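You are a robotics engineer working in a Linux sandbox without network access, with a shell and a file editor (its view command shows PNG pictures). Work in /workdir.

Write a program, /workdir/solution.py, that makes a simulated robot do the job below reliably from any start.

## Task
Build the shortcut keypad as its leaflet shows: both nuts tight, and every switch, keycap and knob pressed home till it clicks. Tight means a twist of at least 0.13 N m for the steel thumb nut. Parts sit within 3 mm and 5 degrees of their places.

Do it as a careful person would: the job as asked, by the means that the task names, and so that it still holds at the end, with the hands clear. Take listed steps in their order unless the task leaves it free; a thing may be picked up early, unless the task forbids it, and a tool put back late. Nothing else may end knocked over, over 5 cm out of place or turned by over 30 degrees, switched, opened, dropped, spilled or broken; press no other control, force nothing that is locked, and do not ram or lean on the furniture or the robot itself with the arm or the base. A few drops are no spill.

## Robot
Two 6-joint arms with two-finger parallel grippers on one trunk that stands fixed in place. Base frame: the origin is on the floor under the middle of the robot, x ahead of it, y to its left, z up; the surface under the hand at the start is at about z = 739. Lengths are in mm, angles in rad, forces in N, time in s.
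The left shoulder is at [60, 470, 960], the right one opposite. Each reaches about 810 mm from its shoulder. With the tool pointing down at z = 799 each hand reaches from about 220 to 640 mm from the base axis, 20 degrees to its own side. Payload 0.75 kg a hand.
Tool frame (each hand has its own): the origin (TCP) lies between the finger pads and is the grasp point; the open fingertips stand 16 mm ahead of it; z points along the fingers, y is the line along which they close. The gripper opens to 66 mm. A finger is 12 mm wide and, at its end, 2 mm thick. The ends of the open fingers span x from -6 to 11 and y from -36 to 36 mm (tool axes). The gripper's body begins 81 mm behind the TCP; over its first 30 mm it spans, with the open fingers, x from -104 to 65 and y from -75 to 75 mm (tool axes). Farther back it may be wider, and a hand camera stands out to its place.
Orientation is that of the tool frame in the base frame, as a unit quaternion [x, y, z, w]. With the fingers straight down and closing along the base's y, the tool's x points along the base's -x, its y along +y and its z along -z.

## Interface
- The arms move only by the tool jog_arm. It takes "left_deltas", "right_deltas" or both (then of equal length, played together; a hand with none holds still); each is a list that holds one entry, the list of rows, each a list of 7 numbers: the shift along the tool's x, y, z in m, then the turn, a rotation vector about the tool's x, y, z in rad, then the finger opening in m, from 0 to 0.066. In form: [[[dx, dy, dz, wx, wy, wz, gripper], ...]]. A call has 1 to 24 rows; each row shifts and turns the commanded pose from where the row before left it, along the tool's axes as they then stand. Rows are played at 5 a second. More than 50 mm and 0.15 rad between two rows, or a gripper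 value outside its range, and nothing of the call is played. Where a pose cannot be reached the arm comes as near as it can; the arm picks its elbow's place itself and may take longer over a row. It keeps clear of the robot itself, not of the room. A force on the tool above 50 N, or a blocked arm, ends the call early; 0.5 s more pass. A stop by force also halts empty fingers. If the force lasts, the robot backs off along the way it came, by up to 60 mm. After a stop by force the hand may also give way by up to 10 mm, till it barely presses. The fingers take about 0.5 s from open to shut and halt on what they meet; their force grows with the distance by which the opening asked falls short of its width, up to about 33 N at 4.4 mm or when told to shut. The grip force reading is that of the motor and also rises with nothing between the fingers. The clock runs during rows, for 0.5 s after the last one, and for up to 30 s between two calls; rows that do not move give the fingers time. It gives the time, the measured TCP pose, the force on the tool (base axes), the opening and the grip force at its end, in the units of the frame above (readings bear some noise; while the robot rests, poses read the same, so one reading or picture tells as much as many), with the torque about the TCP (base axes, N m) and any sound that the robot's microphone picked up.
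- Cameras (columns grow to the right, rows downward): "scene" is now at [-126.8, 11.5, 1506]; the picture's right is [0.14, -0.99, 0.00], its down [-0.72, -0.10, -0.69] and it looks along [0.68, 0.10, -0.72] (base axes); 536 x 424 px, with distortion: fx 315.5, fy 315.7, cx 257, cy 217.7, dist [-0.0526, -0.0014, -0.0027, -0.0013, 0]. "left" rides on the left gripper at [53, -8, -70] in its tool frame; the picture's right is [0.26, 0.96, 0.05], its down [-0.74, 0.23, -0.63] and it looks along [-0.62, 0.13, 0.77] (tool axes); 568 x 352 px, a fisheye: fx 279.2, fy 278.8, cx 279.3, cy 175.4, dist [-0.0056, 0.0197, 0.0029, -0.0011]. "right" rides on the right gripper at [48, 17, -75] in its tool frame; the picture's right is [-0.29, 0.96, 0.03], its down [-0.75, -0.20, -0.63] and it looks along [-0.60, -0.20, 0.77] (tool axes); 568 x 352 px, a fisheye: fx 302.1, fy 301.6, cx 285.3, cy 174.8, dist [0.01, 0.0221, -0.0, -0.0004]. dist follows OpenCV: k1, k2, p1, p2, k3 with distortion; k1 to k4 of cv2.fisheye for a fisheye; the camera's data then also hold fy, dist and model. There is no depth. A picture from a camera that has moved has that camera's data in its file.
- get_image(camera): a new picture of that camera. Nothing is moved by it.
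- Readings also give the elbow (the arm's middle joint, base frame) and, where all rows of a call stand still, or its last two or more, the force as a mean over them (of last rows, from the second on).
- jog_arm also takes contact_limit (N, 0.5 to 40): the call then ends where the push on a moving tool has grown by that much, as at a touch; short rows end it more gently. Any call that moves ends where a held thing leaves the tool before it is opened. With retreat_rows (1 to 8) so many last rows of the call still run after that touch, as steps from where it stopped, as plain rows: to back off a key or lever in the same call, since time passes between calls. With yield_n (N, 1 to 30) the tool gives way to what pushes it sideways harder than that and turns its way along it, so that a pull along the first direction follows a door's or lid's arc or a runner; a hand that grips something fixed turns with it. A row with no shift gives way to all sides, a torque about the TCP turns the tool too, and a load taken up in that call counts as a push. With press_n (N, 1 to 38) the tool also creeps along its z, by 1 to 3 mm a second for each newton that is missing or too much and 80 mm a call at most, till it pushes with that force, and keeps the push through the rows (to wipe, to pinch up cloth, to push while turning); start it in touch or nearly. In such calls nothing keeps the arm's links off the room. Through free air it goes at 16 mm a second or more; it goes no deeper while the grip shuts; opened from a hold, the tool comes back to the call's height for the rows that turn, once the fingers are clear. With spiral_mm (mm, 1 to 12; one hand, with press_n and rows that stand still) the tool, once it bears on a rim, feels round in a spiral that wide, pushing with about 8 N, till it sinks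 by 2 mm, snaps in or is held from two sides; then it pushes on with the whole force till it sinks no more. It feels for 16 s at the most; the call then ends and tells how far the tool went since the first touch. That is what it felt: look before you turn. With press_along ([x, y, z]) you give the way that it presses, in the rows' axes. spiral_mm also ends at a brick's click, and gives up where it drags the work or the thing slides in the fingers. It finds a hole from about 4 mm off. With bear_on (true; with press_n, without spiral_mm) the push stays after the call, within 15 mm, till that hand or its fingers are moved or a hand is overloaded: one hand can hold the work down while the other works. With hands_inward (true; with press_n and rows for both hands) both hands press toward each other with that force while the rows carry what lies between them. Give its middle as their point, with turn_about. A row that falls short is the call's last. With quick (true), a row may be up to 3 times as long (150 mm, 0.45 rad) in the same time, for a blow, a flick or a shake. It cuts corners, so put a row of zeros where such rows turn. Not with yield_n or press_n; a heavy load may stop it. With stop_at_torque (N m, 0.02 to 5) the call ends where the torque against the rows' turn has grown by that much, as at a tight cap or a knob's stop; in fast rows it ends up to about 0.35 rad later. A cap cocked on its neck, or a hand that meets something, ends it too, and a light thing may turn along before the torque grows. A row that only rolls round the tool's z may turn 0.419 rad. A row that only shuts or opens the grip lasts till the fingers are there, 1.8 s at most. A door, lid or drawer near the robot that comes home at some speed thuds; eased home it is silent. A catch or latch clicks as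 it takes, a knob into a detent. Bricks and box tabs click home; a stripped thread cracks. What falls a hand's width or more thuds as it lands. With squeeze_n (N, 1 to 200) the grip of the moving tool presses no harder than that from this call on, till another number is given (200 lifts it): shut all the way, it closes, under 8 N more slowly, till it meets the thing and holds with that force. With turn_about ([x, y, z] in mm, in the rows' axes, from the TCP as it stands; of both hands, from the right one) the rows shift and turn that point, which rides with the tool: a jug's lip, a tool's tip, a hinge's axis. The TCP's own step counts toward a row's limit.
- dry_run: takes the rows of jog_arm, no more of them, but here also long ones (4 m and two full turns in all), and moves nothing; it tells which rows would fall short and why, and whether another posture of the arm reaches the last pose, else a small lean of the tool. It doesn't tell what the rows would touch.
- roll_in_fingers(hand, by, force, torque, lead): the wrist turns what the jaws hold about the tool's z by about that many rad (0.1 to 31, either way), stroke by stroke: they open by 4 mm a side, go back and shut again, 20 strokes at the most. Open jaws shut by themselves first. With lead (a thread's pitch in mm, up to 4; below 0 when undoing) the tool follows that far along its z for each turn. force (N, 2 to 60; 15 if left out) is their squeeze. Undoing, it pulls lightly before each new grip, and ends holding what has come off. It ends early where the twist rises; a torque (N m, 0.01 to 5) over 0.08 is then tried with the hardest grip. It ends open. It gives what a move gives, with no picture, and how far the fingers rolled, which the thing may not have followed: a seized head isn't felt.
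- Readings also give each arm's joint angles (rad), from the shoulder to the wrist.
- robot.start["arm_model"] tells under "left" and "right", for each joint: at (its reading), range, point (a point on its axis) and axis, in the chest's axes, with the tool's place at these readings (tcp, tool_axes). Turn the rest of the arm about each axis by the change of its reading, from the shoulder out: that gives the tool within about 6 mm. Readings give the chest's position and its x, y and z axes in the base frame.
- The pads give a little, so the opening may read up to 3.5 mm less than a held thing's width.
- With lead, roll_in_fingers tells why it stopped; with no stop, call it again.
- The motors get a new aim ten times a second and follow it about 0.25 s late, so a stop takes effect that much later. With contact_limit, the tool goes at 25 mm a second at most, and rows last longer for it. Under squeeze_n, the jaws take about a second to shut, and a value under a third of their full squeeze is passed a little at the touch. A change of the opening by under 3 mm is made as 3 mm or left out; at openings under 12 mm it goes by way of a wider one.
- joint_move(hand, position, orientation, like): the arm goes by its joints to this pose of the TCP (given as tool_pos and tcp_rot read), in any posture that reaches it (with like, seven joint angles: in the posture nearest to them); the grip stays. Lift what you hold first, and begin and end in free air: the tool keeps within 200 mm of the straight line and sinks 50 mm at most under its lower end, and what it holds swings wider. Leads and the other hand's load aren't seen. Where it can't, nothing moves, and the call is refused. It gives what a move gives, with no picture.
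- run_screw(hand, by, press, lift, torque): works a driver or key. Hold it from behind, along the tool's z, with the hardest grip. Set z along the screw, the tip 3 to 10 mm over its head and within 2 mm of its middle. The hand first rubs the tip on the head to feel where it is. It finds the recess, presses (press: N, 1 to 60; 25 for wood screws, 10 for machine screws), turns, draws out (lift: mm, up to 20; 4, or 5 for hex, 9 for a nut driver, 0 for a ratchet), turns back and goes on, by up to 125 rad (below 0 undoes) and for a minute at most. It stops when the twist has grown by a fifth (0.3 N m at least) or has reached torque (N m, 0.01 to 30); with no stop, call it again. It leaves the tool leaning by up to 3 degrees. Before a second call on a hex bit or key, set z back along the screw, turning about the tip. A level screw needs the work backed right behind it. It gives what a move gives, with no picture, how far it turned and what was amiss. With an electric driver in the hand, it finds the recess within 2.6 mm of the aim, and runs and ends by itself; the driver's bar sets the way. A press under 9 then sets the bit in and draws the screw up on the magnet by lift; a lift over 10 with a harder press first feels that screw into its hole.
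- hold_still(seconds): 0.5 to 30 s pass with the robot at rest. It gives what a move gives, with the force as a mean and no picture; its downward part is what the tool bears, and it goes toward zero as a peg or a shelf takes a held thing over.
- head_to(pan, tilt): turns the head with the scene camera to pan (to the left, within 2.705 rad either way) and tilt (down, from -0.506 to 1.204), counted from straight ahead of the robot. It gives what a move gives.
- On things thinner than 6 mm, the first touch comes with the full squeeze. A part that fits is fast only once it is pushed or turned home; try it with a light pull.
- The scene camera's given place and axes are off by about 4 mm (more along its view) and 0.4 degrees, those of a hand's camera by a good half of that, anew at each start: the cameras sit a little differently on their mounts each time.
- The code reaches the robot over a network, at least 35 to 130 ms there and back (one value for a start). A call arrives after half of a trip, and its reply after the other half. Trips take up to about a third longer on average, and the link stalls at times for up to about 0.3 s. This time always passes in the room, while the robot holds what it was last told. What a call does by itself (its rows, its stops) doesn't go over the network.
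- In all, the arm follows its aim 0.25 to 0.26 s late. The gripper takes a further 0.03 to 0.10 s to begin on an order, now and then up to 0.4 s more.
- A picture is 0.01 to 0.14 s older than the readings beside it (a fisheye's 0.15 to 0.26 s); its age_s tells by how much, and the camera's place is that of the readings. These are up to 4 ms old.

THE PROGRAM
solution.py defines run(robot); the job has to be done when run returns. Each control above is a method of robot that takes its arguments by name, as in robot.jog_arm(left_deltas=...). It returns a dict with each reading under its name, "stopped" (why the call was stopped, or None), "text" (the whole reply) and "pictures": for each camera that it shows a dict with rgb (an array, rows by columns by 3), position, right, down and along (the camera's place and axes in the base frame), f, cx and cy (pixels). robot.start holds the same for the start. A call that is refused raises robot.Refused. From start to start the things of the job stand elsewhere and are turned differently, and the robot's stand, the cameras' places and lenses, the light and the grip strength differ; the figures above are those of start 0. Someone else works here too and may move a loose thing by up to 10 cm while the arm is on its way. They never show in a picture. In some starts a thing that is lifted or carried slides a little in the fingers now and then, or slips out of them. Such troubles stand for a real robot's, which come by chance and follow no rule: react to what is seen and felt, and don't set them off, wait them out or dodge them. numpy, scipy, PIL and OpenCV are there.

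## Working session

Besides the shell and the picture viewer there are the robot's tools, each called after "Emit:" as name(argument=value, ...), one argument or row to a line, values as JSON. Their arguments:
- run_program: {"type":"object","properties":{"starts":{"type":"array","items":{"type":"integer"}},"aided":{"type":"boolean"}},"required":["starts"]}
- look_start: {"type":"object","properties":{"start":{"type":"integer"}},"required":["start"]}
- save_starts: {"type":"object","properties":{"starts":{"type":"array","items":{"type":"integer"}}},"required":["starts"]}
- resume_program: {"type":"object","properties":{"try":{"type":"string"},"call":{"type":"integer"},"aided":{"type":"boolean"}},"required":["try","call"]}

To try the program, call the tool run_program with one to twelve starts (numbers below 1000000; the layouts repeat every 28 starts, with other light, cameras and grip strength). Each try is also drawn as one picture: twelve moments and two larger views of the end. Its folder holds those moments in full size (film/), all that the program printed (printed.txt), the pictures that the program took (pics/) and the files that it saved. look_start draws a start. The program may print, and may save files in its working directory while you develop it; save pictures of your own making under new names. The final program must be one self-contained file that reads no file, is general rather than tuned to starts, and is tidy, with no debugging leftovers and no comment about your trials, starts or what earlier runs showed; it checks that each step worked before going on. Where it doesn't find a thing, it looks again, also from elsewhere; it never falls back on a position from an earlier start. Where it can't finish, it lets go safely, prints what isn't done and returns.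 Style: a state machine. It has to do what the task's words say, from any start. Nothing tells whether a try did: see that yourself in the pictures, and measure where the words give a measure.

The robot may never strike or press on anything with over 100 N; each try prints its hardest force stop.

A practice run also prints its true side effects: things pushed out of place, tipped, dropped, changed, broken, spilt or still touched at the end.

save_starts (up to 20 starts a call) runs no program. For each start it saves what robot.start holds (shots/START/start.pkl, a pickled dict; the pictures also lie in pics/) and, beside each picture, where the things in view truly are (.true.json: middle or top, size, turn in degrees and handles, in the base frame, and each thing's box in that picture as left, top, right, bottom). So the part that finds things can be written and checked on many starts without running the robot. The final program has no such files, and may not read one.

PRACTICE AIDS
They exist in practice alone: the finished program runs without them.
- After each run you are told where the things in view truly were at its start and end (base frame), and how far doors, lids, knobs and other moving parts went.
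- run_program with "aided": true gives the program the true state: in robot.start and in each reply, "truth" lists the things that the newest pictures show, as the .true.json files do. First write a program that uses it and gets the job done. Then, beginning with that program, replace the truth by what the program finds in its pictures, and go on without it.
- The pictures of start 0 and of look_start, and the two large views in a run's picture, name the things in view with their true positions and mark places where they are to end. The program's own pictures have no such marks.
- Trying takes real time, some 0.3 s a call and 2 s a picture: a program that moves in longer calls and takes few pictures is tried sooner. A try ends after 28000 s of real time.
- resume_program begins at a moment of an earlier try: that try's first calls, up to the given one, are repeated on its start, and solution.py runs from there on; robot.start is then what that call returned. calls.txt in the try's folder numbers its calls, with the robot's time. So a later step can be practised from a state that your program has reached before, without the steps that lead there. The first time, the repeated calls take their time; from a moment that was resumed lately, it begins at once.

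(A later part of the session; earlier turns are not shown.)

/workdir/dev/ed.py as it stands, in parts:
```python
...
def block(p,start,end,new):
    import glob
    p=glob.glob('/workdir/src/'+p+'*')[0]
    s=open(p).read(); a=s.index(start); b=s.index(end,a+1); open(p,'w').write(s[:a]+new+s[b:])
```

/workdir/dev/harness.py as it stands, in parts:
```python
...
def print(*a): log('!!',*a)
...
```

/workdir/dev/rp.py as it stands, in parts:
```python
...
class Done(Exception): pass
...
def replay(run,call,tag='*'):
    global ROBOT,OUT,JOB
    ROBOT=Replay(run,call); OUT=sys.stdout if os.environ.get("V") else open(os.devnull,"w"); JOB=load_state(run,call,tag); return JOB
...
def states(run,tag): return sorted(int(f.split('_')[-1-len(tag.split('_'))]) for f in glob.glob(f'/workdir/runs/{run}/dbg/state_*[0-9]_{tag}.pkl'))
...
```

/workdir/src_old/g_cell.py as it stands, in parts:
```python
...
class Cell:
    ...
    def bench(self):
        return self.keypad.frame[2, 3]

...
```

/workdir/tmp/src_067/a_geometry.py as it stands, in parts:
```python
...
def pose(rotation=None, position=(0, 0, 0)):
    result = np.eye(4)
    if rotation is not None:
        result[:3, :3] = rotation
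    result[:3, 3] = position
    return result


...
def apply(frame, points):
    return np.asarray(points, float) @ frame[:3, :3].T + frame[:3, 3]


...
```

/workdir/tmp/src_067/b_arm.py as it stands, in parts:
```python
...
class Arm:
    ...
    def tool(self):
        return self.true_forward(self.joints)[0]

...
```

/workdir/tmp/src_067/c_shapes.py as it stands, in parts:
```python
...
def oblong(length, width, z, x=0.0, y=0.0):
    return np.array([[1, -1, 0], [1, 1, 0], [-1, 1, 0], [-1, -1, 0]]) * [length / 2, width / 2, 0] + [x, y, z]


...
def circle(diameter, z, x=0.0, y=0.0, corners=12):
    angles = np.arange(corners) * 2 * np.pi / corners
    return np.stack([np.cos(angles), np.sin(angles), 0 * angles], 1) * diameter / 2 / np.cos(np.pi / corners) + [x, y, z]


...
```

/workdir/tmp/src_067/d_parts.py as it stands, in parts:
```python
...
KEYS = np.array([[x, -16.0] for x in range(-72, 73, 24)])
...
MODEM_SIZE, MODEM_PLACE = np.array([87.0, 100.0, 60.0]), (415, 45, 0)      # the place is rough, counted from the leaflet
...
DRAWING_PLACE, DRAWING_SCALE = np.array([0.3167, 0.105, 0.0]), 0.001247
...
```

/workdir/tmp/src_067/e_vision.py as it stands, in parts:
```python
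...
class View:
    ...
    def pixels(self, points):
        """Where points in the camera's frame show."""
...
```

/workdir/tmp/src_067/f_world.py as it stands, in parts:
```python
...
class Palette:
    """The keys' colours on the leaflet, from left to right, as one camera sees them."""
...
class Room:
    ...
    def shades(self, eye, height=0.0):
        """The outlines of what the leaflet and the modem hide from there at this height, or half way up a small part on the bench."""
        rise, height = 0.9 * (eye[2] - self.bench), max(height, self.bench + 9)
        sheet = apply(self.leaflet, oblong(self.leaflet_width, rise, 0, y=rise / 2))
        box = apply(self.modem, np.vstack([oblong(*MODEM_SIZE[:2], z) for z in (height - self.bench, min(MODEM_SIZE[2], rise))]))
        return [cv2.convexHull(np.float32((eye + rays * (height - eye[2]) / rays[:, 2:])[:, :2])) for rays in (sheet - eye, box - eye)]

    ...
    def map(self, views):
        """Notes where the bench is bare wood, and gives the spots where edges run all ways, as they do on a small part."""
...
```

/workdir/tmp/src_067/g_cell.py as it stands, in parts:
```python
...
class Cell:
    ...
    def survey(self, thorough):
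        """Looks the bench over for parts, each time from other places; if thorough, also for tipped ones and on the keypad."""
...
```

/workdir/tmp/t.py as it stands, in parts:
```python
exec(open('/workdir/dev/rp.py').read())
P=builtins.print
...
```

```bash
cd /workdir && sed -n 75,200p src/e_vision.py; cat src/e_vision2.py; cat > tmp/a.py <<'EOF'
exec(open('dev/rp.py').read())
import traceback
j=replay('067_start116',38,'SURVEY')
try: j.survey()
except Exception: traceback.print_exc()
builtins.print(j.room.leaflet, j.room.leaflet_width, j.room.bench)
EOF
python tmp/a.py 2>&1 | grep -v '\^\^\|~~' | tail -22
```

```text
    return np.round(flat / cell).astype(int), -np.stack([np.cos(angle), np.sin(angle)], 1)


def search(view, shape, guess, radius, cell, yaws, sizes=(1.0,)):
    """The pose near the guess, both in the camera's frame, at which the shape's edges match best, and the score."""
    eye, height = inverse(guess)[:3, 3], np.median(shape.points[:, 2])
    if abs(unit(eye - height * UP)[2]) < 0.3:       # the shape's own level is seen nearly edge on
        facing = pose(rot(swing_between(UP, unit(eye))))
        score, found = search(view, shape.moved(inverse(facing)), guess @ facing, radius, cell, [0], sizes)
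        return score, found @ inverse(facing)
    changes = [level((eye[2] - height) * (1 - 1 / size) * unit(eye) / unit(eye)[2], yaw) for size in sizes for yaw in yaws]
    templates = [edge_template(shape.moved(change), eye, height, cell) for change in changes]
    half = np.max([np.abs(cells).max(0, initial=1) for cells, _ in templates], 0)
    steps = (np.divide(radius, cell) + 1).astype(int)
    directions = edge_directions(*view.flatten(guess @ pose(position=UP * height), half + steps, cell))
    best = (-1.0, guess)
    for change, (cells, angles) in zip(changes, templates):
        template = np.zeros((*(2 * half[::-1] + 1), 2), np.float32)
        np.add.at(template, tuple((cells + half).T[::-1]), angles / len(cells))
        _, score, _, place = cv2.minMaxLoc(cv2.matchTemplate(directions, template, cv2.TM_CCORR))
        if score > best[0]:
            best = (score, guess @ shifted(change, np.r_[np.subtract(place, steps) * cell, 0]))
    return best


def nearest_edges(view, pixels, along, reach):
    """For each pixel the best edge across its line: the shift to it, how plain it is, and whether all is in view."""
    across = along[:, ::-1] * [1, -1]
    shifts = np.arange(-reach - 1, reach + 1.01, 0.5)
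    line = pixels[:, None] + shifts[:, None] * across[:, None]
    profile = sum(view.colours(line + side * along[:, None]) for side in (-1, 0, 1)) / 3
    slope, shifts = norm(profile[:, 2:] - profile[:, :-2]), shifts[2:-2]
    before, here, after = slope[:, :-2], slope[:, 1:-1], slope[:, 2:]
    merit = ((here >= before) & (here > after)) * np.sqrt(here) * np.exp(-0.6 * (shifts / reach) ** 2)
    best = (np.arange(len(pixels)), merit.argmax(1))
    fraction = 0.25 * (before - after)[best] / np.minimum((before - 2 * here + after)[best], -1e-6)
    plain = (merit[best] > 0) * here[best] ** 2 / (here[best] ** 2 + 6.0 ** 2)
    return across, shifts[best[1]] + fraction * (plain > 0), plain, view.shows(line).min(1) > 0


class Fit:
    """A shape's pose in the camera's frame, drawn onto the picture's edges against a prior."""

    STEPS = np.array([0.01, 0.01, 0.01, 1e-4, 1e-4, 1e-4])

    def __init__(self, view, shape, start, prior, covariance, reaches=(5, 3, 2, 2)):
        stiffness = np.linalg.inv(covariance)
        self.change, self.covariance = pose_vector(inverse(prior) @ start), covariance
        self.pose, self.support, self.in_view = start, 0.0, 0.0
        for reach in reaches:
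            points, tangents = shape.seen_from(inverse(self.pose)[:3, 3])
            pixels = view.pixels(apply(self.pose, points))
            along = unit(view.pixels(apply(self.pose, points + 0.2 * tangents)) - pixels)
            across, shifts, plain, shown = nearest_edges(view, pixels, along, reach)
            self.in_view = shown.mean()
            if shown.sum() < 10:
                self.support = 0.0
                return
            worth = plain * shown * min(1.0, 40 / shown.sum()) / 0.5 ** 2

            def misses(step):
                moved = view.pixels(apply(prior @ small_pose(self.change + step), points))
                return ((moved - pixels) * across).sum(1) - shifts

            for _ in range(3):
                miss, jacobian = derivative(misses, self.STEPS)
                weighted = jacobian.T * worth / (1 + (miss / (0.3 * reach)) ** 2) ** 2
                self.covariance = np.linalg.inv(weighted @ jacobian + stiffness)
                self.change = self.change - self.covariance @ (weighted @ miss + stiffness @ self.change)
            self.pose = prior @ small_pose(self.change)
        self.points, self.hits = points[shown], (plain * np.exp(-0.5 * (misses(0) / 0.7) ** 2))[shown]
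        self.support = self.hits.mean()


def unexplained(view, shape, frame, spot):
    """The share of the contrast round a spot that a shape's shaded faces leave unexplained, all in the camera's frame."""
    window, cell, half = pose(rot(swing_between(UP, unit(spot))), spot), 0.55, 30
    image, clear = view.flatten(window, (half, half), cell)
    y, x = np.mgrid[-half:half + 1, -half:half + 1] * cell
    beyond = apply(inverse(frame), 1.5 * apply(window, np.dstack([x, y, 0 * x]))).reshape(-1, 3)
    hits, normals, shares = map(np.array, zip(*shape.crossings(beyond, inverse(frame)[:3, 3], 0.0)))
    foremost = hits & (hits * shares == (hits * shares).max(0))
    shading = np.dstack([hits, normals, np.abs(normals).max(-1) > 0.999]) * foremost[..., None]
    shading = cv2.GaussianBlur(np.hstack(shading).reshape(*x.shape, -1), (0, 0), norm(spot) / view.lens["f"] / cell)
    covered = shading[..., ::5].sum(-1)
    ground = np.dstack([1 + 0 * x, x / half, y / half, cv2.GaussianBlur(covered, (0, 0), 5)]) * (1 - covered[..., None])
    used = (clear > 0) & (np.hypot(x, y) < half * cell)
    if used.sum() < 500:
        return 1.0
    terms, colours = np.dstack([shading, ground])[used], np.sqrt(image[used])
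    weights = np.linalg.solve(terms.T @ terms + 1e-3 * np.eye(terms.shape[1]), terms.T @ colours)
    return ((colours - terms @ weights).var(0).sum() + 0.01) / (colours.var(0).sum() + 0.01)


def follow(views, shape, frame, scale, radius, yaws, doubt, noise=1.3, sizes=(1.0,)):
    """Finds a shape in the first picture and refines its pose in the others. Gives the pose and each picture's fit."""
    covariance, fits = np.diag(np.square(doubt)), []
    for view in views:
        expected = resized(inverse(view.camera) @ frame, 1 / scale)
        cell = max(0.6, norm(expected[:3, 3]) / view.lens["f"], norm(shape.points).max() / 120)
        start = search(view, shape, expected, radius, cell, yaws, sizes)[1]
        fit = Fit(view, shape, start, expected if fits else start, covariance, (3, 2, 2))
        if fit.support > 0.3 or not fits:
            frame, covariance = view.camera @ resized(fit.pose, scale), fit.covariance + np.diag([noise ** 2] * 3 + [0] * 3)
        radius, yaws, sizes = 4 * noise, [0], [1]
        fits.append(fit)
    return frame, fits


def triangulated(frame, views, fits, point, scale):
    """The pose, shifted to where the lines of sight to a point of the shape cross. Its apparent size counts for little."""
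    firmness, pull = 1e-9 * np.eye(3), 1e-9 * apply(frame, point * scale)
    for view, fit in zip(views, fits):
        camera = view.camera
        sight = camera[:3, :3] @ apply(fit.pose, point) * scale
        weight = (fit.support ** 2 / norm(sight) * 100) ** 2 * (np.eye(3) - 0.99 * np.outer(unit(sight), unit(sight)))
        firmness, pull = firmness + weight, pull + weight @ (camera[:3, 3] + sight)
    return placed(frame[:3, :3], point * scale, np.linalg.solve(firmness, pull))


# ---------------------------------------------------------------- the first look, with the head's camera

BENCH = 739.0      # about the height of the bench


def purpleness(colours):
    return np.clip((colours[..., ::2].min(-1) - colours[..., 1]) / (colours.max(-1) + 5) * 6 - 0.3, 0, 1)


def find_boards(picture):
    """Rough poses of the circuit board, the base and the plate; the first two may be off by a half turn."""
    view, poses = View(picture), []
    (red, _, blue), brightness, purple = np.moveaxis(view.image, -1, 0), view.image.max(-1) + 5, purpleness(view.image)
    wood = np.median(view.flatten(inverse(view.camera) @ pose(position=[420, 0, BENCH]), (15, 30), 10)[0], (0, 1))
    grey = np.clip(np.minimum(3.6 - 4 * brightness / wood.max(), 1.5 - 2.5 * np.abs(red - blue) / np.ptp(wood)), 0, 1)
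    pitted = np.clip(3.6 - 4 * brightness / cv2.morphologyEx(brightness, cv2.MORPH_CLOSE, np.ones((1, 9))), 0, 1)
    for likeness, shape, height, turn in ((purple, mark(oblong(224, 58.1, 0), 4), 10, np.pi),
                                          (grey, mark(oblong(233, 67, 9), 4), 0, np.pi),
                                          (pitted, plate_holes(), 12, 2 * np.pi)):
        view.image = np.dstack([40 * likeness] * 3)
        guess = inverse(view.camera) @ pose(position=[440, 0, BENCH + height])
        _, seen = search(view, shape, guess, (220, 400), 3.2, np.arange(0, turn, 0.045), (0.93, 0.98))
        view.cover(apply(seen, shape.points), 3)
        poses.append(scaled_to_height(view.camera, seen, BENCH + height)[0])
    return poses


def scaled_to_height(camera, seen, height):
    """The pose and size that look like the seen one, with the origin at that height."""
    size = (height - camera[2, 3]) / (camera[2, :3] @ seen[:3, 3])
    return camera @ resized(seen, size), size


def find_leaflet(picture, bench, width=440):
    """The pose and width of the leaflet, which leans back behind the work."""
    view, shape = View(picture), leaflet_shape(width)
    guesses = [level([600, 0, bench], yaw - np.pi / 2) @ pose(rot([LEAFLET_SLOPE, 0, 0])) for yaw in spaced(0.36, 0.06)]
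    _, seen = max((search(view, shape, inverse(view.camera) @ guess, (300, 140), 6, [0], 1 + spaced(0.2, 0.025))
                       for guess in guesses), key=lambda found: found[0])
    fit = Fit(view, shape, seen, seen, np.diag(np.square([10, 10, 30, 0.01, 0.04, 0.03])))
    frame, size = scaled_to_height(view.camera, fit.pose, bench)
    return frame, width * size


    cell.survey(self.step.kind in SMALL_PARTS)
  File "/workdir/src/g_cell.py", line 171, in survey
    views.append(self.read_leaflet(views[-1].arm))
  File "/workdir/src/g_cell.py", line 153, in read_leaflet
    _, (fit,) = follow([view], drawing_shape(), guess, DRAWING_SCALE * room.leaflet_width, 80, spaced(0.06, 0.03),
                       [5, 5, 15, 0.03, 0.03, 0.03], sizes=1 + spaced(0.12, 0.03))
  File "/workdir/src/e_vision.py", line 176, in follow
    fit = Fit(view, shape, start, expected if fits else start, covariance, (3, 2, 2))
  File "/workdir/src/e_vision.py", line 128, in __init__
    across, shifts, plain, shown = nearest_edges(view, pixels, along, reach)
  File "/workdir/src/e_vision.py", line 105, in nearest_edges
    profile = sum(view.colours(line + side * along[:, None]) for side in (-1, 0, 1)) / 3
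  File "/workdir/src/e_vision.py", line 105, in <genexpr>
    profile = sum(view.colours(line + side * along[:, None]) for side in (-1, 0, 1)) / 3
  File "/workdir/src/e_vision.py", line 37, in colours
    return cv2.remap(self.image, pixels.astype(np.float32), None, cv2.INTER_LINEAR)
cv2.error: OpenCV(4.12.0) /io/opencv/modules/imgproc/src/imgwarp.cpp:1703: error: (-215:Assertion failed) !_map1.empty() in function 'remap'

[[ -0.06   0.49  -0.87 574.7 ]
 [ -1.    -0.04   0.05 -94.24]
 [ -0.01   0.87   0.49 737.43]
 [  0.     0.     0.     1.  ]] 455.81718307528814 737.6521606052883
```

```bash
cd /workdir && cat >> tmp/a.py <<'EOF'
for a in j.cell.arms: builtins.print(a.side,a.tool, a.tool@a.mount)
r=j.room
guess = r.leaflet @ pose(position=DRAWING_PLACE * r.leaflet_width)
builtins.print(guess, ROBOT.n)
EOF
python tmp/a.py 2>&1 | tail -18; python dev/show.py 067_start116 1 1 60 plain; diff tmp/src_063/f_world.py src/f_world.py | head -60; diff tmp/src_063/g_cell.py src/g_cell.py | grep -n -i "hides"
```

```text
left [[ -1.     0.01  -0.01 323.44]
 [  0.01   1.    -0.   437.62]
 [  0.01  -0.    -1.   900.05]
 [  0.     0.     0.     1.  ]] [[ -0.29   0.73   0.62 279.78]
 [  0.96   0.22   0.19 424.43]
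 [  0.     0.65  -0.76 966.21]
 [  0.     0.     0.     1.  ]]
right [[   0.38   -0.91   -0.18  618.43]
 [  -0.82   -0.42    0.38 -359.67]
 [  -0.42    0.     -0.91  825.55]
 [   0.      0.      0.      1.  ]] [[  -0.96    0.06   -0.28  634.49]
 [  -0.22    0.44    0.87 -436.27]
 [   0.17    0.9    -0.41  871.57]
 [   0.      0.      0.      1.  ]]
[[  -0.06    0.49   -0.87  588.91]
 [  -1.     -0.04    0.05 -240.24]
 [  -0.01    0.87    0.49  777.57]
 [   0.      0.      0.      1.  ]] 60
[60]diff: tmp/src_063/f_world.py: No such file or directory
diff: tmp/src_063/g_cell.py: No such file or directory
```

View /workdir/tmp/m.png

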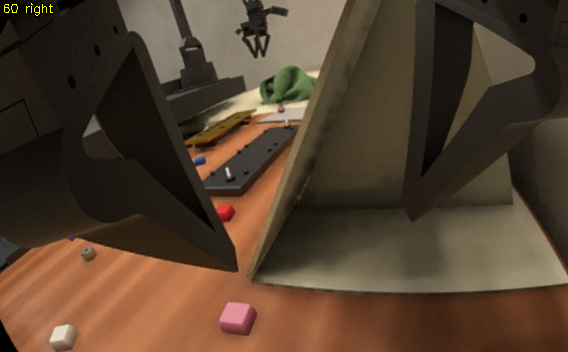

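```bash
cd /workdir && cat > tmp/e.py <<'EOF'
exec(open('dev/ed.py').read())
block('f_world','    def shades(','    def map(','''    def shades(self, eye):
        """The outlines of what the leaflet and the modem hide from there, half way up a small part on the bench."""
        rise, height = 0.9 * (eye[2] - self.bench), self.bench + 9
        sheet = apply(self.leaflet, oblong(self.leaflet_width, rise, 0, y=rise / 2))
        box = apply(self.modem, np.vstack([oblong(*MODEM_SIZE[:2], z) for z in (9, min(MODEM_SIZE[2], rise))]))
        return [cv2.convexHull(np.float32((eye + rays * (height - eye[2]) / rays[:, 2:])[:, :2])) for rays in (sheet - eye, box - eye)]

    def hides(self, spot, eye):
        """How far a spot on the bench is hidden: 0 if not at all, 1 if in part, 2 if mostly."""
        depth = max(cv2.pointPolygonTest(shade, spot[:2].tolist(), True) for shade in self.shades(eye))
        return (depth > -8) + (depth > 0) if spot[2] < self.bench + 20 else 0

''')
EOF
cat dev/ed.py; python tmp/e.py; grep -n "def shades" -A 16 src/f_world.py | tail -5; cat dev/w.sh; for r in runs/067_*; do echo $r $(grep -h ' parts' $r/out.txt | cut -d' ' -f3- | head -3 | tr '\n' ' '); done | cut -c1-250
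```

```text
def sub(p,*pairs):
    import glob
    p=glob.glob('/workdir/src/'+p+'*')[0] if '/' not in p else p
    s=open(p).read()
    for a,b in zip(pairs[::2],pairs[1::2]):
        assert a in s,(p,a); s=s.replace(a,b)
    open(p,'w').write(s)
def block(p,start,end,new):
    import glob
    p=glob.glob('/workdir/src/'+p+'*')[0]
    s=open(p).read(); a=s.index(start); b=s.index(end,a+1); open(p,'w').write(s[:a]+new+s[b:])
181-    def map(self, views):
182-        """Notes where the bench is bare wood, and gives the spots where edges run all ways, as they do on a small part."""
183-        grid, plane = self.grid(), pose(position=[*self.MIDDLE, self.bench + 9])
184-        middle = (np.abs(grid - self.MIDDLE) < [150, 250]).all(-1)
185-        weight, bare, busy = 0.002, 0.0, 0.0
#!/bin/bash
# w.sh run from to [grep -v]
awk -v a=$2 -v b=$3 '$1>=a && $1<=b' /workdir/runs/$1/out.txt | sed 's/  */ /g; s/ cpu[0-9]*//; s/\[ /[/g; s/ t[0-9]* / /' | grep -v "${4:-CARRY\|PICK\|move }" | cut -c1-120
runs/067_start112 parts 18 of 58 missing [] worst 0.63 scale 0.961 parts 18 of 71 missing [] worst 0.75 scale 0.961
runs/067_start113 parts 18 of 55 missing [] worst 0.61 scale 0.984 parts 18 of 50 missing [] worst 0.51 scale 0.984
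runs/067_start116
runs/067_start118 parts 18 of 55 missing [] worst 0.64 scale 0.975 parts 18 of 51 missing [] worst 0.67 scale 0.975
runs/067_start120 parts 18 of 61 missing [] worst 0.33 scale 0.995 parts 18 of 71 missing [] worst 0.52 scale 0.995
runs/067_start122 parts 18 of 50 missing [] worst 0.69 scale 0.982 parts 18 of 77 missing [] worst 0.99 scale 0.982 parts 18 of 61 missing [] worst 1.02 scale 0.981
runs/067_start129 parts 18 of 43 missing [] worst 1.01 scale 1.000 parts 17 of 48 missing ['switch 2'] worst 0.85 scale 1.000 parts 17 of 63 missing [] worst 1.01 scale 1.000
runs/067_start136
runs/067_start138 parts 18 of 51 missing [] worst 0.97 scale 0.982 parts 18 of 48 missing [] worst 0.86 scale 0.982 parts 18 of 52 missing [] worst 0.98 scale 0.982
runs/067_start139 parts 18 of 57 missing [] worst 0.81 scale 0.930 parts 18 of 61 missing [] worst 0.79 scale 0.929
runs/067_start142 parts 18 of 58 missing [] worst 1.10 scale 0.963 parts 18 of 64 missing [] worst 0.98 scale 0.962 parts 18 of 58 missing [] worst 1.03 scale 0.962
runs/067_start180 parts 17 of 55 missing ['switch 4'] worst 1.03 scale 0.927 parts 17 of 59 missing ['switch 4'] worst 0.93 scale 0.927 parts 17 of 67 missing ['switch 2'] worst 0.99 scale 0.927
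```

```bash
cd /workdir && bash dev/w.sh 067_start142 200 440 | cut -c1-190
```

```text
201 at [-945.8 -342.7 -744.3 -0.1 -0.1 91.8] | orange ke 609 414 z15 yaw180 tilt3
212 inspect keycap 0.88 tip0.0 [608.3 420.4 0.2] col2 0.13
212 MAKE_ROOM circuit board
212 keypad [535. 40.] -> [515. 40.]
212 SLIDE circuit board
216 gap 11.1
218 fit keypad s0.46 v0.58 m1.3 [0.7 0. -0.6 -0.1 -0. -0.2]
223 gap 3.1
231 MAKE_ROOM circuit board
231 keypad [516. 40.] -> [516. 40.]
231 FIND circuit board
233 PLAN left direct lean -0.30 at [373. 176. 759.] hind 0.00
241 gap 9.4
243 at [-102.6 -149.6 33.1 -0.2 -0. -0.8] [-106.4 -154.1 33. ] [-106.4 -156.8 33.1] | keypad ci 364 137 z32 yaw-91 tilt0
245 at [-3.4 -61.9 50.3 -0.3 0.5 0.1] [-3.6 -64.6 51.2] [-3.6 -64.1 49.4] | keypad ci 451 38 z47 yaw-90 tilt1
247 at [0.6 -58.8 47.2 -0. 0.1 0.1] [0.6 -61.3 47.3] [0.6 -60.8 47.1] | keypad ci 454 34 z45 yaw-90 tilt0
247 THREAD circuit board
251 at [-0.1 0.4 35.9 0.1 1.4 0.1] [-0.1 0.2 38.4] [-0.2 0.6 33.5] | keypad ci 513 35 z31 yaw-90 tilt1
253 at [-2.3 -2.6 26.2 -0.8 2. 0.3] [-2.4 -3.3 29.6] [-2.5 -2.2 22.5] | keypad ci 510 37 z20 yaw-90 tilt2
255 at [-3.3 -4. 21.8 -0.6 1. 0.5] [-3.5 -5. 23.3] [-3.6 -3.4 20. ] | keypad ci 508 38 z18 yaw-89 tilt1
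259 CHECK circuit board
263 fit board s0.67 v0.97 m2.6 [0.8 0.2 -1.6 -0.5 -0.4 -0.1]
263 sits [-0.1 -0.3 19. 0.6 -0.1 -0.1] | keypad ci 508 37 z18 yaw-90 tilt0
263 FIND switch plate
266 PLAN left direct lean -0.50 at [429. -69. 756.] hind 0.00
275 gap 55.0
277 at [148.5 -84.8 30.5 0.5 0.8 -1.7] [154.7 -85.1 32. ] [154.6 -91. 29.2] | switch pl 426 -111 z28 yaw-91 tilt1
279 at [-3.9 57.8 49.2 -0.7 0.7 0.1] [-4. 59.9 50.2] [-4. 60.2 47.9] | switch pl 566 41 z45 yaw-89 tilt1
281 at [-0.4 60.3 46.6 0. 0. 0.1] [-0.5 62.5 46.7] [-0.5 62.8 46.5] | switch pl 569 38 z44 yaw-89 tilt0
281 THREAD switch plate
285 at [0.4 0.5 37.8 0.2 -1.1 0.1] [0.4 0.4 35.8] [0.4 0.8 39.8] | switch pl 509 37 z34 yaw-89 tilt1
287 at [0.6 -0.4 30.2 0.1 -0.1 0.2] [0.6 -0.8 30. ] [0.6 -0.2 30.4] | switch pl 508 36 z29 yaw-89 tilt0
289 at [0.1 0.2 30. 0.3 -0. 0. ] [0.1 0.2 30.1] [0.1 0.2 30.2] | switch pl 509 37 z30 yaw-90 tilt0
291 at [1.8 -0.7 30.1 -0. -0.1 0.4] [1.8 -1.4 30. ] [1.8 -0.1 30.3] | switch pl 508 35 z29 yaw-89 tilt0
293 at [1.2 0.2 29.7 0.3 0. -0. ] [1.3 0.2 29.9] [1.3 0.1 29.7] | switch pl 508 36 z29 yaw-90 tilt0
295 at [2. 0.1 30.3 0. -0.1 0.4] [2. -0.7 30.1] [1.9 0.9 30.5] | switch pl 508 35 z30 yaw-89 tilt0
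296 !! switch plate: it does not go onto the studs
296 RECOVER switch plate
299 SET_DOWN switch plate
301 fit board s0.90 v0.59 m3.4 [-0.1 0. -1.2 0.4 1.9 -0. ]
301 at [-19.3 -288.3 -748.9 -1.8 2.5 88.8] [152.7 -87.6 24.9] [152.5 -93.5 17. ] | switch pl 423 -110 z15 yaw-91 tilt2
306 RECOVER switch plate
310 RECHECK switch plate
312 fit keypad s0.31 v0.93 m4.5 [-0.4 -4.3 -0.3 -0.3 0. 0.3]
312 CHECK circuit board
316 fit keypad s0.34 v0.79 m0.8 [-0.3 -0.5 -0.4 -0. 0. -0. ]
316 fit keypad s0.35 v0.78 m0.5 [-1.9 -0.7 -0. -0. 0. -0.1]
316 fit keypad s0.29 v0.93 m3.0 [-1. 9.5 0.2 0. -0. 3.3]
316 fit keypad s0.29 v0.93 m2.2 [-1. 9.5 0.2 0. -0. 3.3]
316 fit board s0.29 v0.86 m1.1 [-0.2 1. 0.5 0.3 1.2 0.4]
316 fit board s0.29 v0.97 m0.9 [-0. -0.8 1.5 -0.3 0.4 0.2]
316 sits [0. 0. 18. 0. 0. 0.] None
316 !! circuit board: it does not sit at its place
316 RECOVER circuit board
322 fit board s0.33 v1.00 m5.6 [-2.4 6.2 4.4 -2.5 -0.5 3.5]
322 fit board s0.34 v1.00 m2.8 [-3.9 8.3 -0.6 -0.9 -0.7 3.5]
322 fit board s0.30 v1.00 m1.5 [-0.1 -1.9 16. -0.2 2.7 5.7]
322 fit board s0.36 v1.00 m1.6 [-8.5 15.8 -17.3 -1.6 2.2 4.5]
322 fit board s0.32 v0.98 m0.8 [-3.4 -0.5 8.5 -1.9 -0.9 -0.2]
322 fit board s0.36 v1.00 m1.6 [-8.5 15.8 -17.3 -1.6 2.2 4.5]
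324 fit board s0.33 v0.98 m0.7 [-3.9 8.5 1.1 1.9 1.8 5.3]
324 fit board s0.32 v1.00 m1.5 [-10.8 15.6 -14.4 -5.5 1.1 4.2]
326 fit board s0.43 v0.88 m1.6 [0.6 1.5 -0.1 -0.1 0.3 0.2]
326 fit board s0.43 v0.88 m0.7 [0.9 1.8 0.6 -0. 0.1 0.3]
326 MAKE_ROOM circuit board
326 keypad [505. 43.] -> [505. 43.]
326 FIND circuit board
328 PLAN left direct lean 0.28 at [460. 78. 773.] hind 0.00
330 fit board s0.46 v0.51 m3.2 [0.8 -0.7 2.8 -0.7 0.2 -0.1]
332 fit board s0.41 v0.66 m1.6 [0. -0.6 0. -0.2 0.1 -0. ]
334 fit board s0.36 v0.62 m1.4 [0.1 -0.4 -0.5 -0.1 0. -0. ]
334 fit board s0.36 v0.62 m0.6 [0.2 -0.5 -0.6 0. 0. -0. ]
335 gap 8.6
337 fit board s0.40 v0.34 m4.6 [-2.6 -1.9 -1.3 -2.8 -0.1 -3.2]
337 at [-1. -49.3 40. 13. 3. 0.7] [-0.9 -53.4 47.8] [-1.2 -49.8 37.6] | keypad ci 451 36 z27 yaw-87 tilt13
339 at [-2.4 -40.8 53.5 -0.1 0.4 0.1] [-2.5 -42.5 54.2] [-2.5 -42.3 52.7] | keypad ci 461 38 z50 yaw-88 tilt1
341 at [0.1 -40.2 47.9 -0.2 0.2 0.2] [0.1 -42.1 48.3] [0. -41.4 47.4] | keypad ci 462 36 z46 yaw-88 tilt1
341 THREAD circuit board
345 at [0. 0. 35.7 -0.6 1.4 -0.3] [0.1 0.5 38.1] [0. -0.4 33.1] | keypad ci 502 37 z31 yaw-88 tilt2
347 fit board s0.47 v0.32 m1.5 [-0.3 0. -0.1 0.1 -0.6 -0.8]
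347 at [-1.7 -3.3 27. -1.5 1.2 -0.8] [-1.5 -2. 28.7] [-1.6 -4.9 24.6] | keypad ci 497 39 z25 yaw-90 tilt2
349 fit board s0.49 v0.30 m3.2 [-0.5 -0. 0.3 1.5 -2.1 -0.9]
349 at [-3. -4.3 25.1 -0.1 -0.5 -2.1] [-2.6 -0.9 24.2] [-2.8 -8.1 25.9] | keypad ci 496 40 z20 yaw-90 tilt4
353 CHECK circuit board
357 fit keypad s0.35 v0.82 m2.1 [2.2 4. 0.2 0. -0. 0.8]
357 fit keypad s0.36 v0.82 m1.2 [2.7 4.1 -0. 0. 0. 0.9]
357 fit keypad s0.40 v0.95 m0.6 [1.7 1.9 0.1 0. -0. 0.4]
357 fit board s0.73 v0.89 m3.3 [0.7 -1.8 5.5 1.6 -3.3 -1. ]
357 sits [0.7 -1.8 23.5 1.6 -3.2 -1. ] | keypad ci 496 39 z16 yaw-90 tilt4
357 !! circuit board: it does not sit at its place
357 RECOVER circuit board
363 MAKE_ROOM circuit board
363 keypad [502. 45.] -> [502. 45.]
363 FIND circuit board
365 PLAN left direct lean -0.23 at [508. 80. 772.] hind 0.05
374 gap 9.4
376 at [3. -0.6 50.7 2.2 -3.5 -0.8] [3.5 0.8 45.1] [3.1 -2.1 57.2] | keypad ci 498 37 z41 yaw-90 tilt4
378 fit keypad s0.42 v0.74 m5.1 [1.7 2.9 0.4 0.1 -0.1 1. ]
378 at [-2.3 -63.6 56.1 -0.3 0.1 -0.9] [-2.2 -64.4 56.3] [-2.2 -67.7 55.8] | keypad ci 438 39 z54 yaw-90 tilt0
380 fit keypad s0.48 v0.75 m2.0 [0.7 0.6 -0.6 -0. -0. 0.3]
380 at [-1.2 -59.9 48.8 0.3 -0.2 -0.4] [-1.2 -61.7 48.6] [-1.2 -62.9 49.1] | keypad ci 442 37 z47 yaw-89 tilt0
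380 THREAD circuit board
383 at [0.2 0. 35.8 0.2 -1.2 0. ] [0.3 -0. 33.8] [0.2 0. 37.9] | keypad ci 502 37 z32 yaw-88 tilt1
385 at [-2. -3.3 24.3 -0.5 0.4 0.5] [-2.2 -4.3 25. ] [-2.2 -2.5 23.5] | keypad ci 499 39 z22 yaw-88 tilt1
389 CHECK circuit board
393 sits [-0.2 0.2 19.2 1.4 -0.1 -0.1] | keypad ci 499 39 z18 yaw-88 tilt0
393 !! done circuit board 2
393 FIND switch plate
396 fit board s0.13 v0.99 m2.9 [-1.3 3.2 0.5 -0.2 0.4 -0.4]
396 fit board s0.18 v0.95 m5.0 [14.2 -12.9 0.3 0. -0.1 -1.4]
396 fit board s0.98 v0.96 m3.1 [14.1 -29.5 -12.2 14.7 -5.6 11.8]
398 PLAN left direct lean 0.47 at [392. -91. 754.] hind 0.00
409 gap 55.0
411 at [160. -111.7 30.1 0.6 -3.9 9.2] [165.9 -132.2 23.3] [162.8 -100.3 37.1] | switch pl 394 -125 z21 yaw-78 tilt4
413 at [-2.8 -41.3 55.3 -0.1 0.1 0.2] [-2.9 -43.3 55.5] [-2.9 -42.6 55.1] | switch pl 458 40 z53 yaw-88 tilt0
415 at [-1.6 -40.3 47. -0.3 0.3 0.2] [-1.7 -42.2 47.5] [-1.7 -41.5 46.4] | switch pl 459 39 z44 yaw-87 tilt1
415 THREAD switch plate
421 unsettled [-0.4 0.39 -2. -0. ]
422 at [0.7 0.1 38.9 -0. 1.1 0.1] [0.7 -0. 40.8] [0.7 0.3 37. ] | switch pl 499 39 z35 yaw-88 tilt1
424 at [-1.7 -2.4 24.8 -0.7 1.5 0. ] [-1.7 -2.5 27.4] [-1.8 -2.5 22. ] | switch pl 496 41 z20 yaw-88 tilt2
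426 at [-2.4 -3.6 23.7 -0.7 1.6 -0.2] [-2.4 -3.4 26.5] [-2.5 -4.1 20.7] | switch pl 495 41 z19 yaw-88 tilt2
430 CHECK switch plate
434 sits [-0. 0.1 19.9 0.6 -0.1 -0. ] | switch pl 496 41 z19 yaw-88 tilt0
434 !! done switch plate 1.5
434 SURVEY switch plate
```

```bash
cd /workdir && python dev/show.py 067_start142 3 0.9 263 281 285 291 312 316 393 432 434 plain
```

```text
[263, 281, 285, 291, 312, 316, 393, 432, 434]
```

View /workdir/tmp/m.png

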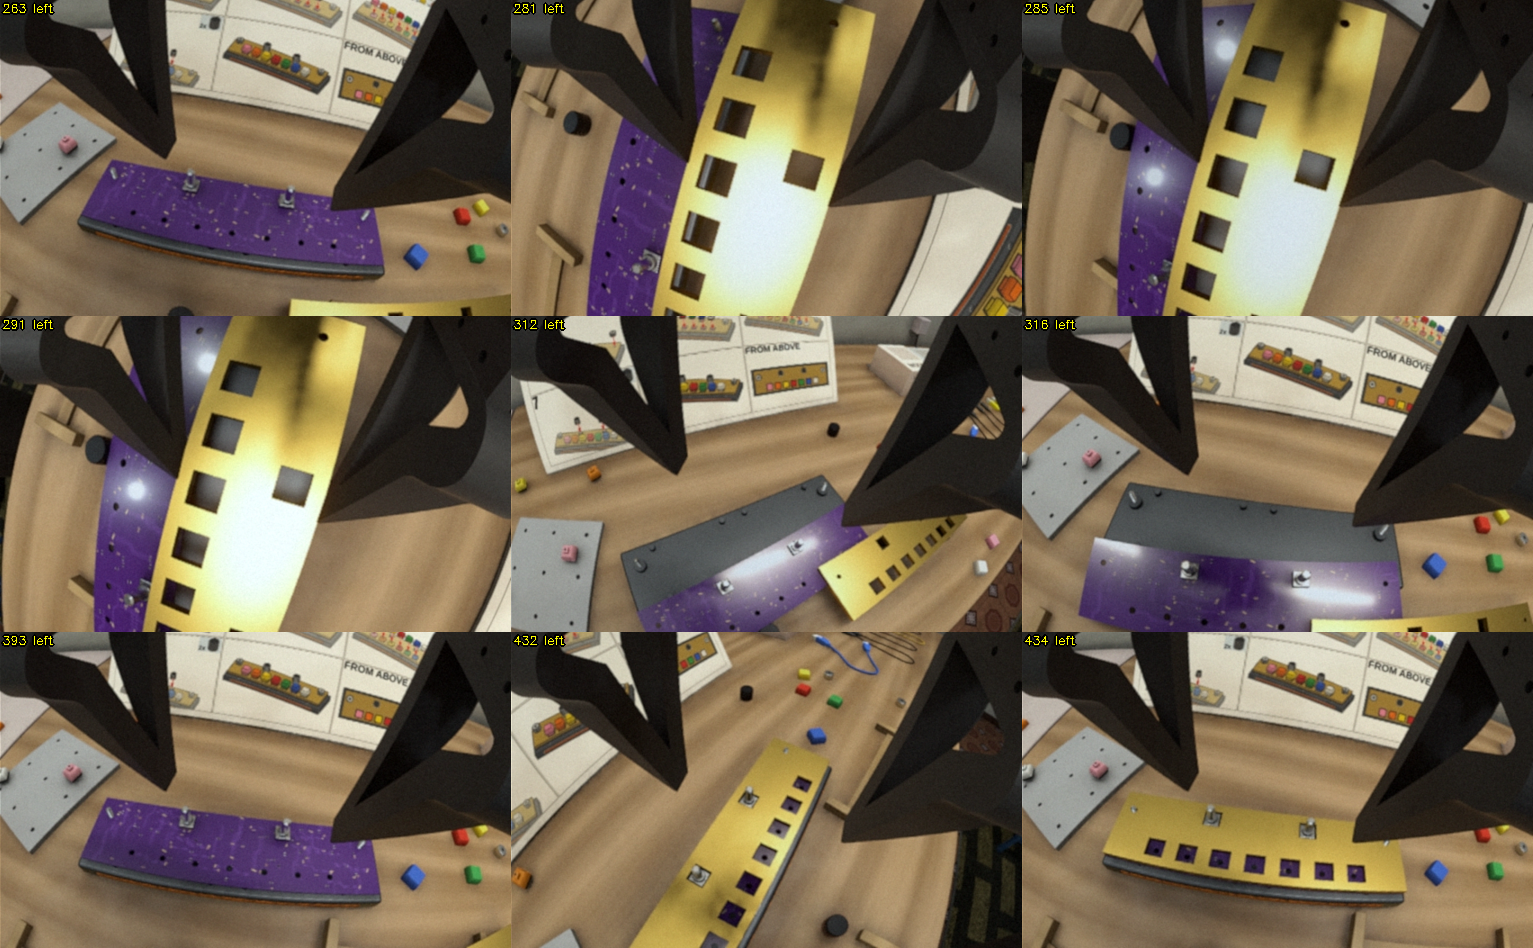

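```bash
cd /workdir && bash dev/w.sh 067_start142 434 1000 'CARRY\|PICK\|move \|twist\|fit part' | cut -c1-130
```

```text
434 sits [-0. 0.1 19.9 0.6 -0.1 -0. ] | switch pl 496 41 z19 yaw-88 tilt0
434 !! done switch plate 1.5
434 SURVEY switch plate
486 parts 18 of 58 missing [] worst 1.03 scale 0.962
486 MAKE_ROOM thumb nut 1
486 keypad [498. 46.] -> [478. -4.]
486 FIND keycap 6
493 inspect keycap 0.88 tip0.0 [501.4 -110.5 0.5] col6 -0.13
493 PLAN right via [390. -410.] lean 0.10 at [504. -108. 751.] hind 0.00
500 gap 16.4
502 at [-279.2 421.1 -736.7 -3.6 1.8 132.7] None
502 SET_DOWN keycap 6
504 at [14.6 297.2 -747.8 0.2 -0.1 87.4] | blue keyc 383 -414 z11 yaw89 tilt3
515 inspect keycap 0.85 tip0.0 [391.2 -410.4 -0.4] col6 0.03
515 MAKE_ROOM thumb nut 1
515 keypad [498. 46.] -> [478. -4.]
515 FIND knob 1
522 inspect knob 0.82 tip0.0 [416.1 64.2 1.2] col1 0.10
528 inspect thumb nut 0.10 tip0.0 [417.9 64.1 7.2] col1 2.21
528 SURVEY knob 1
583 parts 17 of 91 missing ['switch 4'] worst 0.92 scale 0.962
583 MAKE_ROOM thumb nut 1
583 keypad [498. 46.] -> [488. -4.]
583 SLIDE thumb nut 1
588 gap 2.9
593 gap 3.1
601 MAKE_ROOM thumb nut 1
601 keypad [490. -2.] -> [490. -2.]
601 FIND thumb nut 1
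607 inspect thumb nut 0.87 tip0.0 [419.4 -263.9 -0.1] col1 0.01
607 PLAN right via [370. 4.] lean 0.10 at [422. -263. 751.] hind 0.00
616 gap 13.9
618 at [-89.5 -35.3 -733.4 -1.8 1.3 51.3] | steel thu 413 -268 z25 yaw-9 tilt0
618 SET_DOWN thumb nut 1
620 at [-259. 178.2 -744.3 0.2 -0.3 88.3] | steel thu 367 1 z15 yaw28 tilt2
632 inspect thumb nut 0.76 tip0.0 [370.8 4.5 -0.2] col1 0.26
632 FIND thumb nut 1
638 inspect thumb nut 0.79 tip0.0 [370.8 4.7 -0.3] col1 0.22
638 PLAN left direct lean -0.00 at [371. 4. 750.] hind 0.00
646 gap 14.2
648 at [-86.5 129.9 26.6 0.5 0.9 -150.6] | steel thu 369 -1 z26 yaw27 tilt0
651 at [-1.4 -2.9 55.1 -0.3 0.1 0. ] | steel thu 499 89 z52 yaw178 tilt1
653 at [0.5 -0.7 37.6 -0.1 -0. 0.1] | steel thu 496 90 z35 yaw178 tilt2
653 START_THREAD thumb nut 1
656 at [-0.5 0. 29.8 -0.1 0.3 0.2] | steel thu 496 91 z29 yaw-177 tilt0
660 CHECK thumb nut 1
664 sits [-0.1 -0.9 28.5 -1.7 0.4 -0.1] | steel thu 496 91 z28 yaw-94 tilt0
664 TIGHTEN thumb nut 1
675 press 14 [0.4 0.5 28.5 0.7 2.7 -180. ] [-1.4, 0.8, 14.6]
755 unsettled [0.83 -0.4 1.6 0. ]
762 CHECK thumb nut 1
767 sits [-0.2 -0.4 24.8 -0.5 0.3 -0.2] | steel thu 495 91 z24 yaw110 tilt0
767 FIND thumb nut 2
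774 inspect thumb nut 0.83 tip0.0 [535. -254.2 0.5] col1 0.12
774 PLAN right direct lean 0.00 at [536. -254. 750.] hind 0.00
783 gap 14.2
785 at [-102.1 125.8 23.6 1.7 0.5 -122. ] | steel thu 529 -260 z23 yaw-25 tilt0
788 at [0.8 0.2 53.2 0.4 -0.1 0.3] | steel thu 497 -100 z50 yaw97 tilt2
790 at [-0.2 -1.3 40.3 -0.1 0. 0.1] | steel thu 499 -99 z38 yaw97 tilt2
790 START_THREAD thumb nut 2
793 fit keypad s0.45 v0.26 m1.6 [-0.7 -0.3 -0. 0.1 -0. -0.3]
793 at [-0.4 0.6 30. 0.4 -0.3 0.3] | steel thu 497 -101 z28 yaw97 tilt0
797 CHECK thumb nut 2
801 sits [0.2 -0.3 29. -1.4 -0.4 -0. ] | steel thu 497 -100 z28 yaw-157 tilt0
801 TIGHTEN thumb nut 2
807 press 14 [0.2 0.6 29. -0.4 -1.7 120. ] [6.7, -4.4, 13.1]
868 unsettled [0.51 0.44 1.69 -0. ]
898 CHECK thumb nut 2
903 sits [0.3 -0.2 25.2 -1.5 -0.8 0. ] | steel thu 496 -100 z24 yaw13 tilt0
903 FIND switch 1
910 inspect switch 0.72 tip0.0 [641.7 175.1 0.6] col2 0.68
916 inspect switch 0.79 tip0.0 [378.3 416.2 -1.4] col2 0.56
916 PLAN left direct lean -0.10 at [383. 416. 750.] hind 1.00
923 gap 13.9
925 at [90.1 -348. 22. -2.4 0.3 179.7] | red key s 379 412 z23 yaw180 tilt1
928 at [-0.6 0.3 47.5 -0.2 -0. 0.1] | red key s 469 64 z46 yaw0 tilt2
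930 at [-0.9 0.7 30. -0.2 0. -0. ] | red key s 470 64 z30 yaw0 tilt2
930 REGRIP switch 1
932 at [-4. 2.3 21.1 0.2 0.9 -0.1] | red key s 473 63 z22 yaw0 tilt1
937 gap 13.9
938 at [-4. 2.5 21.4 -0.2 1.9 0.2] | red key s 472 62 z21 yaw0 tilt0
938 SEAT switch 1
940 at [-3.3 -1.1 21.4 -1.1 1.8 -0. ] | red key s 472 66 z22 yaw0 tilt1
943 fit keypad s0.72 v0.69 m3.0 [-1.5 -0.8 0.2 0. -0. 0. ]
943 at [-0.2 -0.1 17.4 -1. 0.7 0.2] | red key s 468 66 z17 yaw0 tilt1
943 PRESS switch 1
944 press 8 [-0.5 -0.5 16.7 -1.1 0.9 0.2] [8.9, -9.3, 13.6]
945 press 14 [-0.4 -0.5 16.7 -1.1 0.9 0.2] [-2.7, 2.1, 14.0]
946 press 20 [-0.6 -0.3 16.4 -1.1 0.9 0.2] [9.5, -9.0, 23.6]
947 press 26 [-0.5 -0.3 16.4 -1. 1. 0.2] [5.6, -5.9, 24.2]
948 press 1.0 [-0.4 -0.3 16.9 -1.1 1. 0.1] [4.9, -6.5, 6.1]
951 CHECK switch 1
955 sits [0. 0.3 17.2 0.4 0.4 0.4] | red key s 468 65 z17 yaw0 tilt0
955 PUSH_HOME switch 1
961 press 8 [-0.3 -0.2 17.2 -0. 0.7 90.4] [-1.0, -0.3, 11.3]
962 press 14 [-0.3 -0.2 17.2 -0. 0.7 90.4] [9.6, -8.2, 16.7]
963 press 20 [-0.3 -0.2 17.2 -0. 0.7 90.4] [-4.1, 3.6, 18.1]
964 press 26 [-0.3 -0.2 17.2 -0. 0.7 90.4] [9.6, -9.4, 28.9]
965 press 30 [-0.3 -0.2 17.2 -0. 0.7 90.4] [1.2, -0.9, 31.2]
966 press 34 [-0.3 -0.2 17.2 -0. 0.7 90.4] [9.3, -8.6, 35.5]
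967 press 38 [-0.3 -0.2 17.2 -0. 0.7 90.4] [7.5, -7.3, 37.7]
968 press 42 [-0.3 -0.2 17.2 -0. 0.7 90.4] [1.6, -2.7, 43.2]
969 press 1.0 [-0.3 -0.2 17.2 -0. 0.7 90.4] [-9.6, 8.8, 4.9]
970 !! switch 1: it did not click
970 RECOVER switch 1
976 CHECK switch 1
980 sits [-0.2 0. 17. -0.5 -0.3 0.1] | red key s 468 65 z17 yaw0 tilt0
980 PUSH_HOME switch 1
986 press 8 [-0.1 -0.1 17. -0.2 -0.6 90.1] [-5.5, 4.5, 9.1]
987 press 14 [-0.1 -0.1 17. -0.2 -0.6 90.1] [-3.2, 4.7, 15.8]
988 press 20 [-0.1 -0.1 17. -0.2 -0.6 90.1] [-5.4, 5.7, 18.9]
989 press 26 [-0.1 -0.1 17. -0.2 -0.6 90.1] [1.3, -1.3, 23.4]
990 press 30 [-0.1 -0.1 17. -0.2 -0.6 90.1] [11.5, -10.4, 29.7]
991 press 34 [-0.1 -0.1 17. -0.2 -0.6 90.1] [2.5, -3.0, 35.8]
992 press 38 [-0.1 -0.1 17. -0.2 -0.6 90.1] [8.6, -8.2, 39.6]
993 press 42 [-0.1 -0.1 17. -0.2 -0.6 90.1] [8.3, -8.0, 43.6]
994 press 1.0 [-0.1 -0.1 17. -0.2 -0.6 90.1] [-9.9, 9.5, 4.1]
995 !! switch 1: it did not click
995 RECOVER switch 1
```

```bash
cd /workdir && cat > tmp/a.py <<'EOF'
exec(open('dev/rp.py').read())
import sys
ims=[]
for s in (142,129,180,122,112,138):
    run=f'067_start{s}'
    j=replay(run,states(run,'SURVEY')[0],'SURVEY')
    f=Palette.__init__
    def g(self,view,drawing):
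        f(self,view,drawing)
        im=view.lens['rgb'].copy()
        for p in view.pixels(apply(drawing,np.c_[KEYS,np.zeros(7)])): cv2.circle(im,tuple(p.round().astype(int).tolist()),1,(0,255,255),-1)
        cv2.putText(im,f'{s} {ROBOT.n} {view.arm.side}',(5,15),0,0.5,(255,255,0))
        ims.append(im); builtins.print(s,view.arm.side,self.paper.round(),self.distinct,self.keys.round(1).tolist())
        if view.arm.side=='left': raise Done()
    Palette.__init__=g
    try: j.survey()
    except Done: pass
    Palette.__init__=f
ims+=[0*ims[0]]*(-len(ims)%3)
cv2.imwrite('tmp/m.png',cv2.resize(np.vstack([np.hstack(ims[i:i+3]) for i in range(0,len(ims),3)])[...,::-1],None,fx=0.85,fy=0.85,interpolation=cv2.INTER_AREA))
EOF
python tmp/a.py 2>&1 | tail -16
```

```text
142 right [233. 223. 193.] True [[0.0, 1.4, 0.6], [0.0, 1.8, 1.6], [0.0, 0.4, 1.6], [0.0, 2.5, 1.5], [1.5, 0.0, 0.9], [1.7, 1.9, 0.0], [0.0, 0.1, 0.1]]
142 left [229. 224. 201.] True [[0.0, 1.4, 0.5], [0.0, 1.8, 1.5], [0.0, 0.5, 1.5], [0.0, 2.6, 1.4], [1.4, 0.0, 0.9], [1.7, 1.8, 0.0], [0.0, 0.1, 0.1]]
129 right [249. 215. 191.] True [[1.5, 1.4, 0.0], [0.0, 1.7, 1.2], [0.0, 0.6, 1.2], [1.2, 0.0, 0.9], [0.0, 1.4, 0.4], [0.0, 2.5, 1.1], [0.0, 0.1, 0.1]]
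129 left [219. 187. 181.] True [[1.6, 1.4, 0.0], [0.0, 1.7, 1.1], [0.0, 0.6, 1.2], [1.2, 0.0, 0.9], [0.0, 1.2, 0.3], [0.0, 2.4, 1.0], [0.0, 0.0, 0.0]]
180 right [220. 220. 191.] True [[1.2, 0.0, 0.8], [0.0, 1.6, 1.4], [0.0, 0.4, 1.3], [0.0, 2.3, 1.3], [1.5, 1.6, 0.0], [0.0, 1.2, 0.5], [0.0, 0.1, 0.1]]
180 left [255. 244. 213.] True [[1.1, 0.0, 0.8], [0.0, 1.8, 1.4], [0.0, 0.7, 1.3], [0.0, 2.4, 1.3], [1.4, 1.6, 0.0], [0.0, 1.4, 0.6], [0.0, 0.3, 0.2]]
122 right [229. 228. 233.] True [[0.0, 1.3, 0.7], [0.0, 1.6, 1.5], [0.0, 0.3, 1.4], [1.3, 0.0, 0.9], [0.0, 2.5, 1.5], [1.5, 1.7, 0.0], [0.0, 0.1, 0.1]]
122 left [226. 230. 197.] True [[0.0, 1.3, 0.6], [0.0, 1.7, 1.5], [0.0, 0.4, 1.4], [1.2, 0.0, 0.8], [0.0, 2.3, 1.3], [1.5, 1.6, 0.0], [0.0, 0.1, 0.1]]
112 right [217. 189. 172.] True [[0.0, 1.3, 0.5], [0.0, 1.7, 1.4], [0.0, 0.4, 1.4], [0.0, 2.5, 1.4], [1.3, 0.0, 0.8], [1.6, 1.7, 0.0], [0.0, 0.1, 0.1]]
112 left [213. 226. 196.] True [[0.0, 1.3, 0.5], [0.0, 1.6, 1.3], [0.0, 0.4, 1.3], [0.0, 2.3, 1.3], [1.2, 0.0, 0.7], [1.6, 1.7, 0.0], [0.0, 0.0, 0.0]]
138 right [241. 241. 197.] True [[1.5, 0.0, 0.8], [0.0, 1.7, 1.7], [0.0, 0.3, 1.7], [0.0, 2.5, 1.6], [1.8, 2.1, 0.0], [0.0, 1.5, 0.7], [0.0, 0.1, 0.2]]
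138 left [201. 216. 183.] True [[1.6, 0.0, 0.8], [0.0, 1.7, 1.7], [0.0, 0.3, 1.7], [0.0, 2.5, 1.6], [1.7, 2.0, 0.0], [0.0, 1.4, 0.6], [0.0, 0.1, 0.1]]
```

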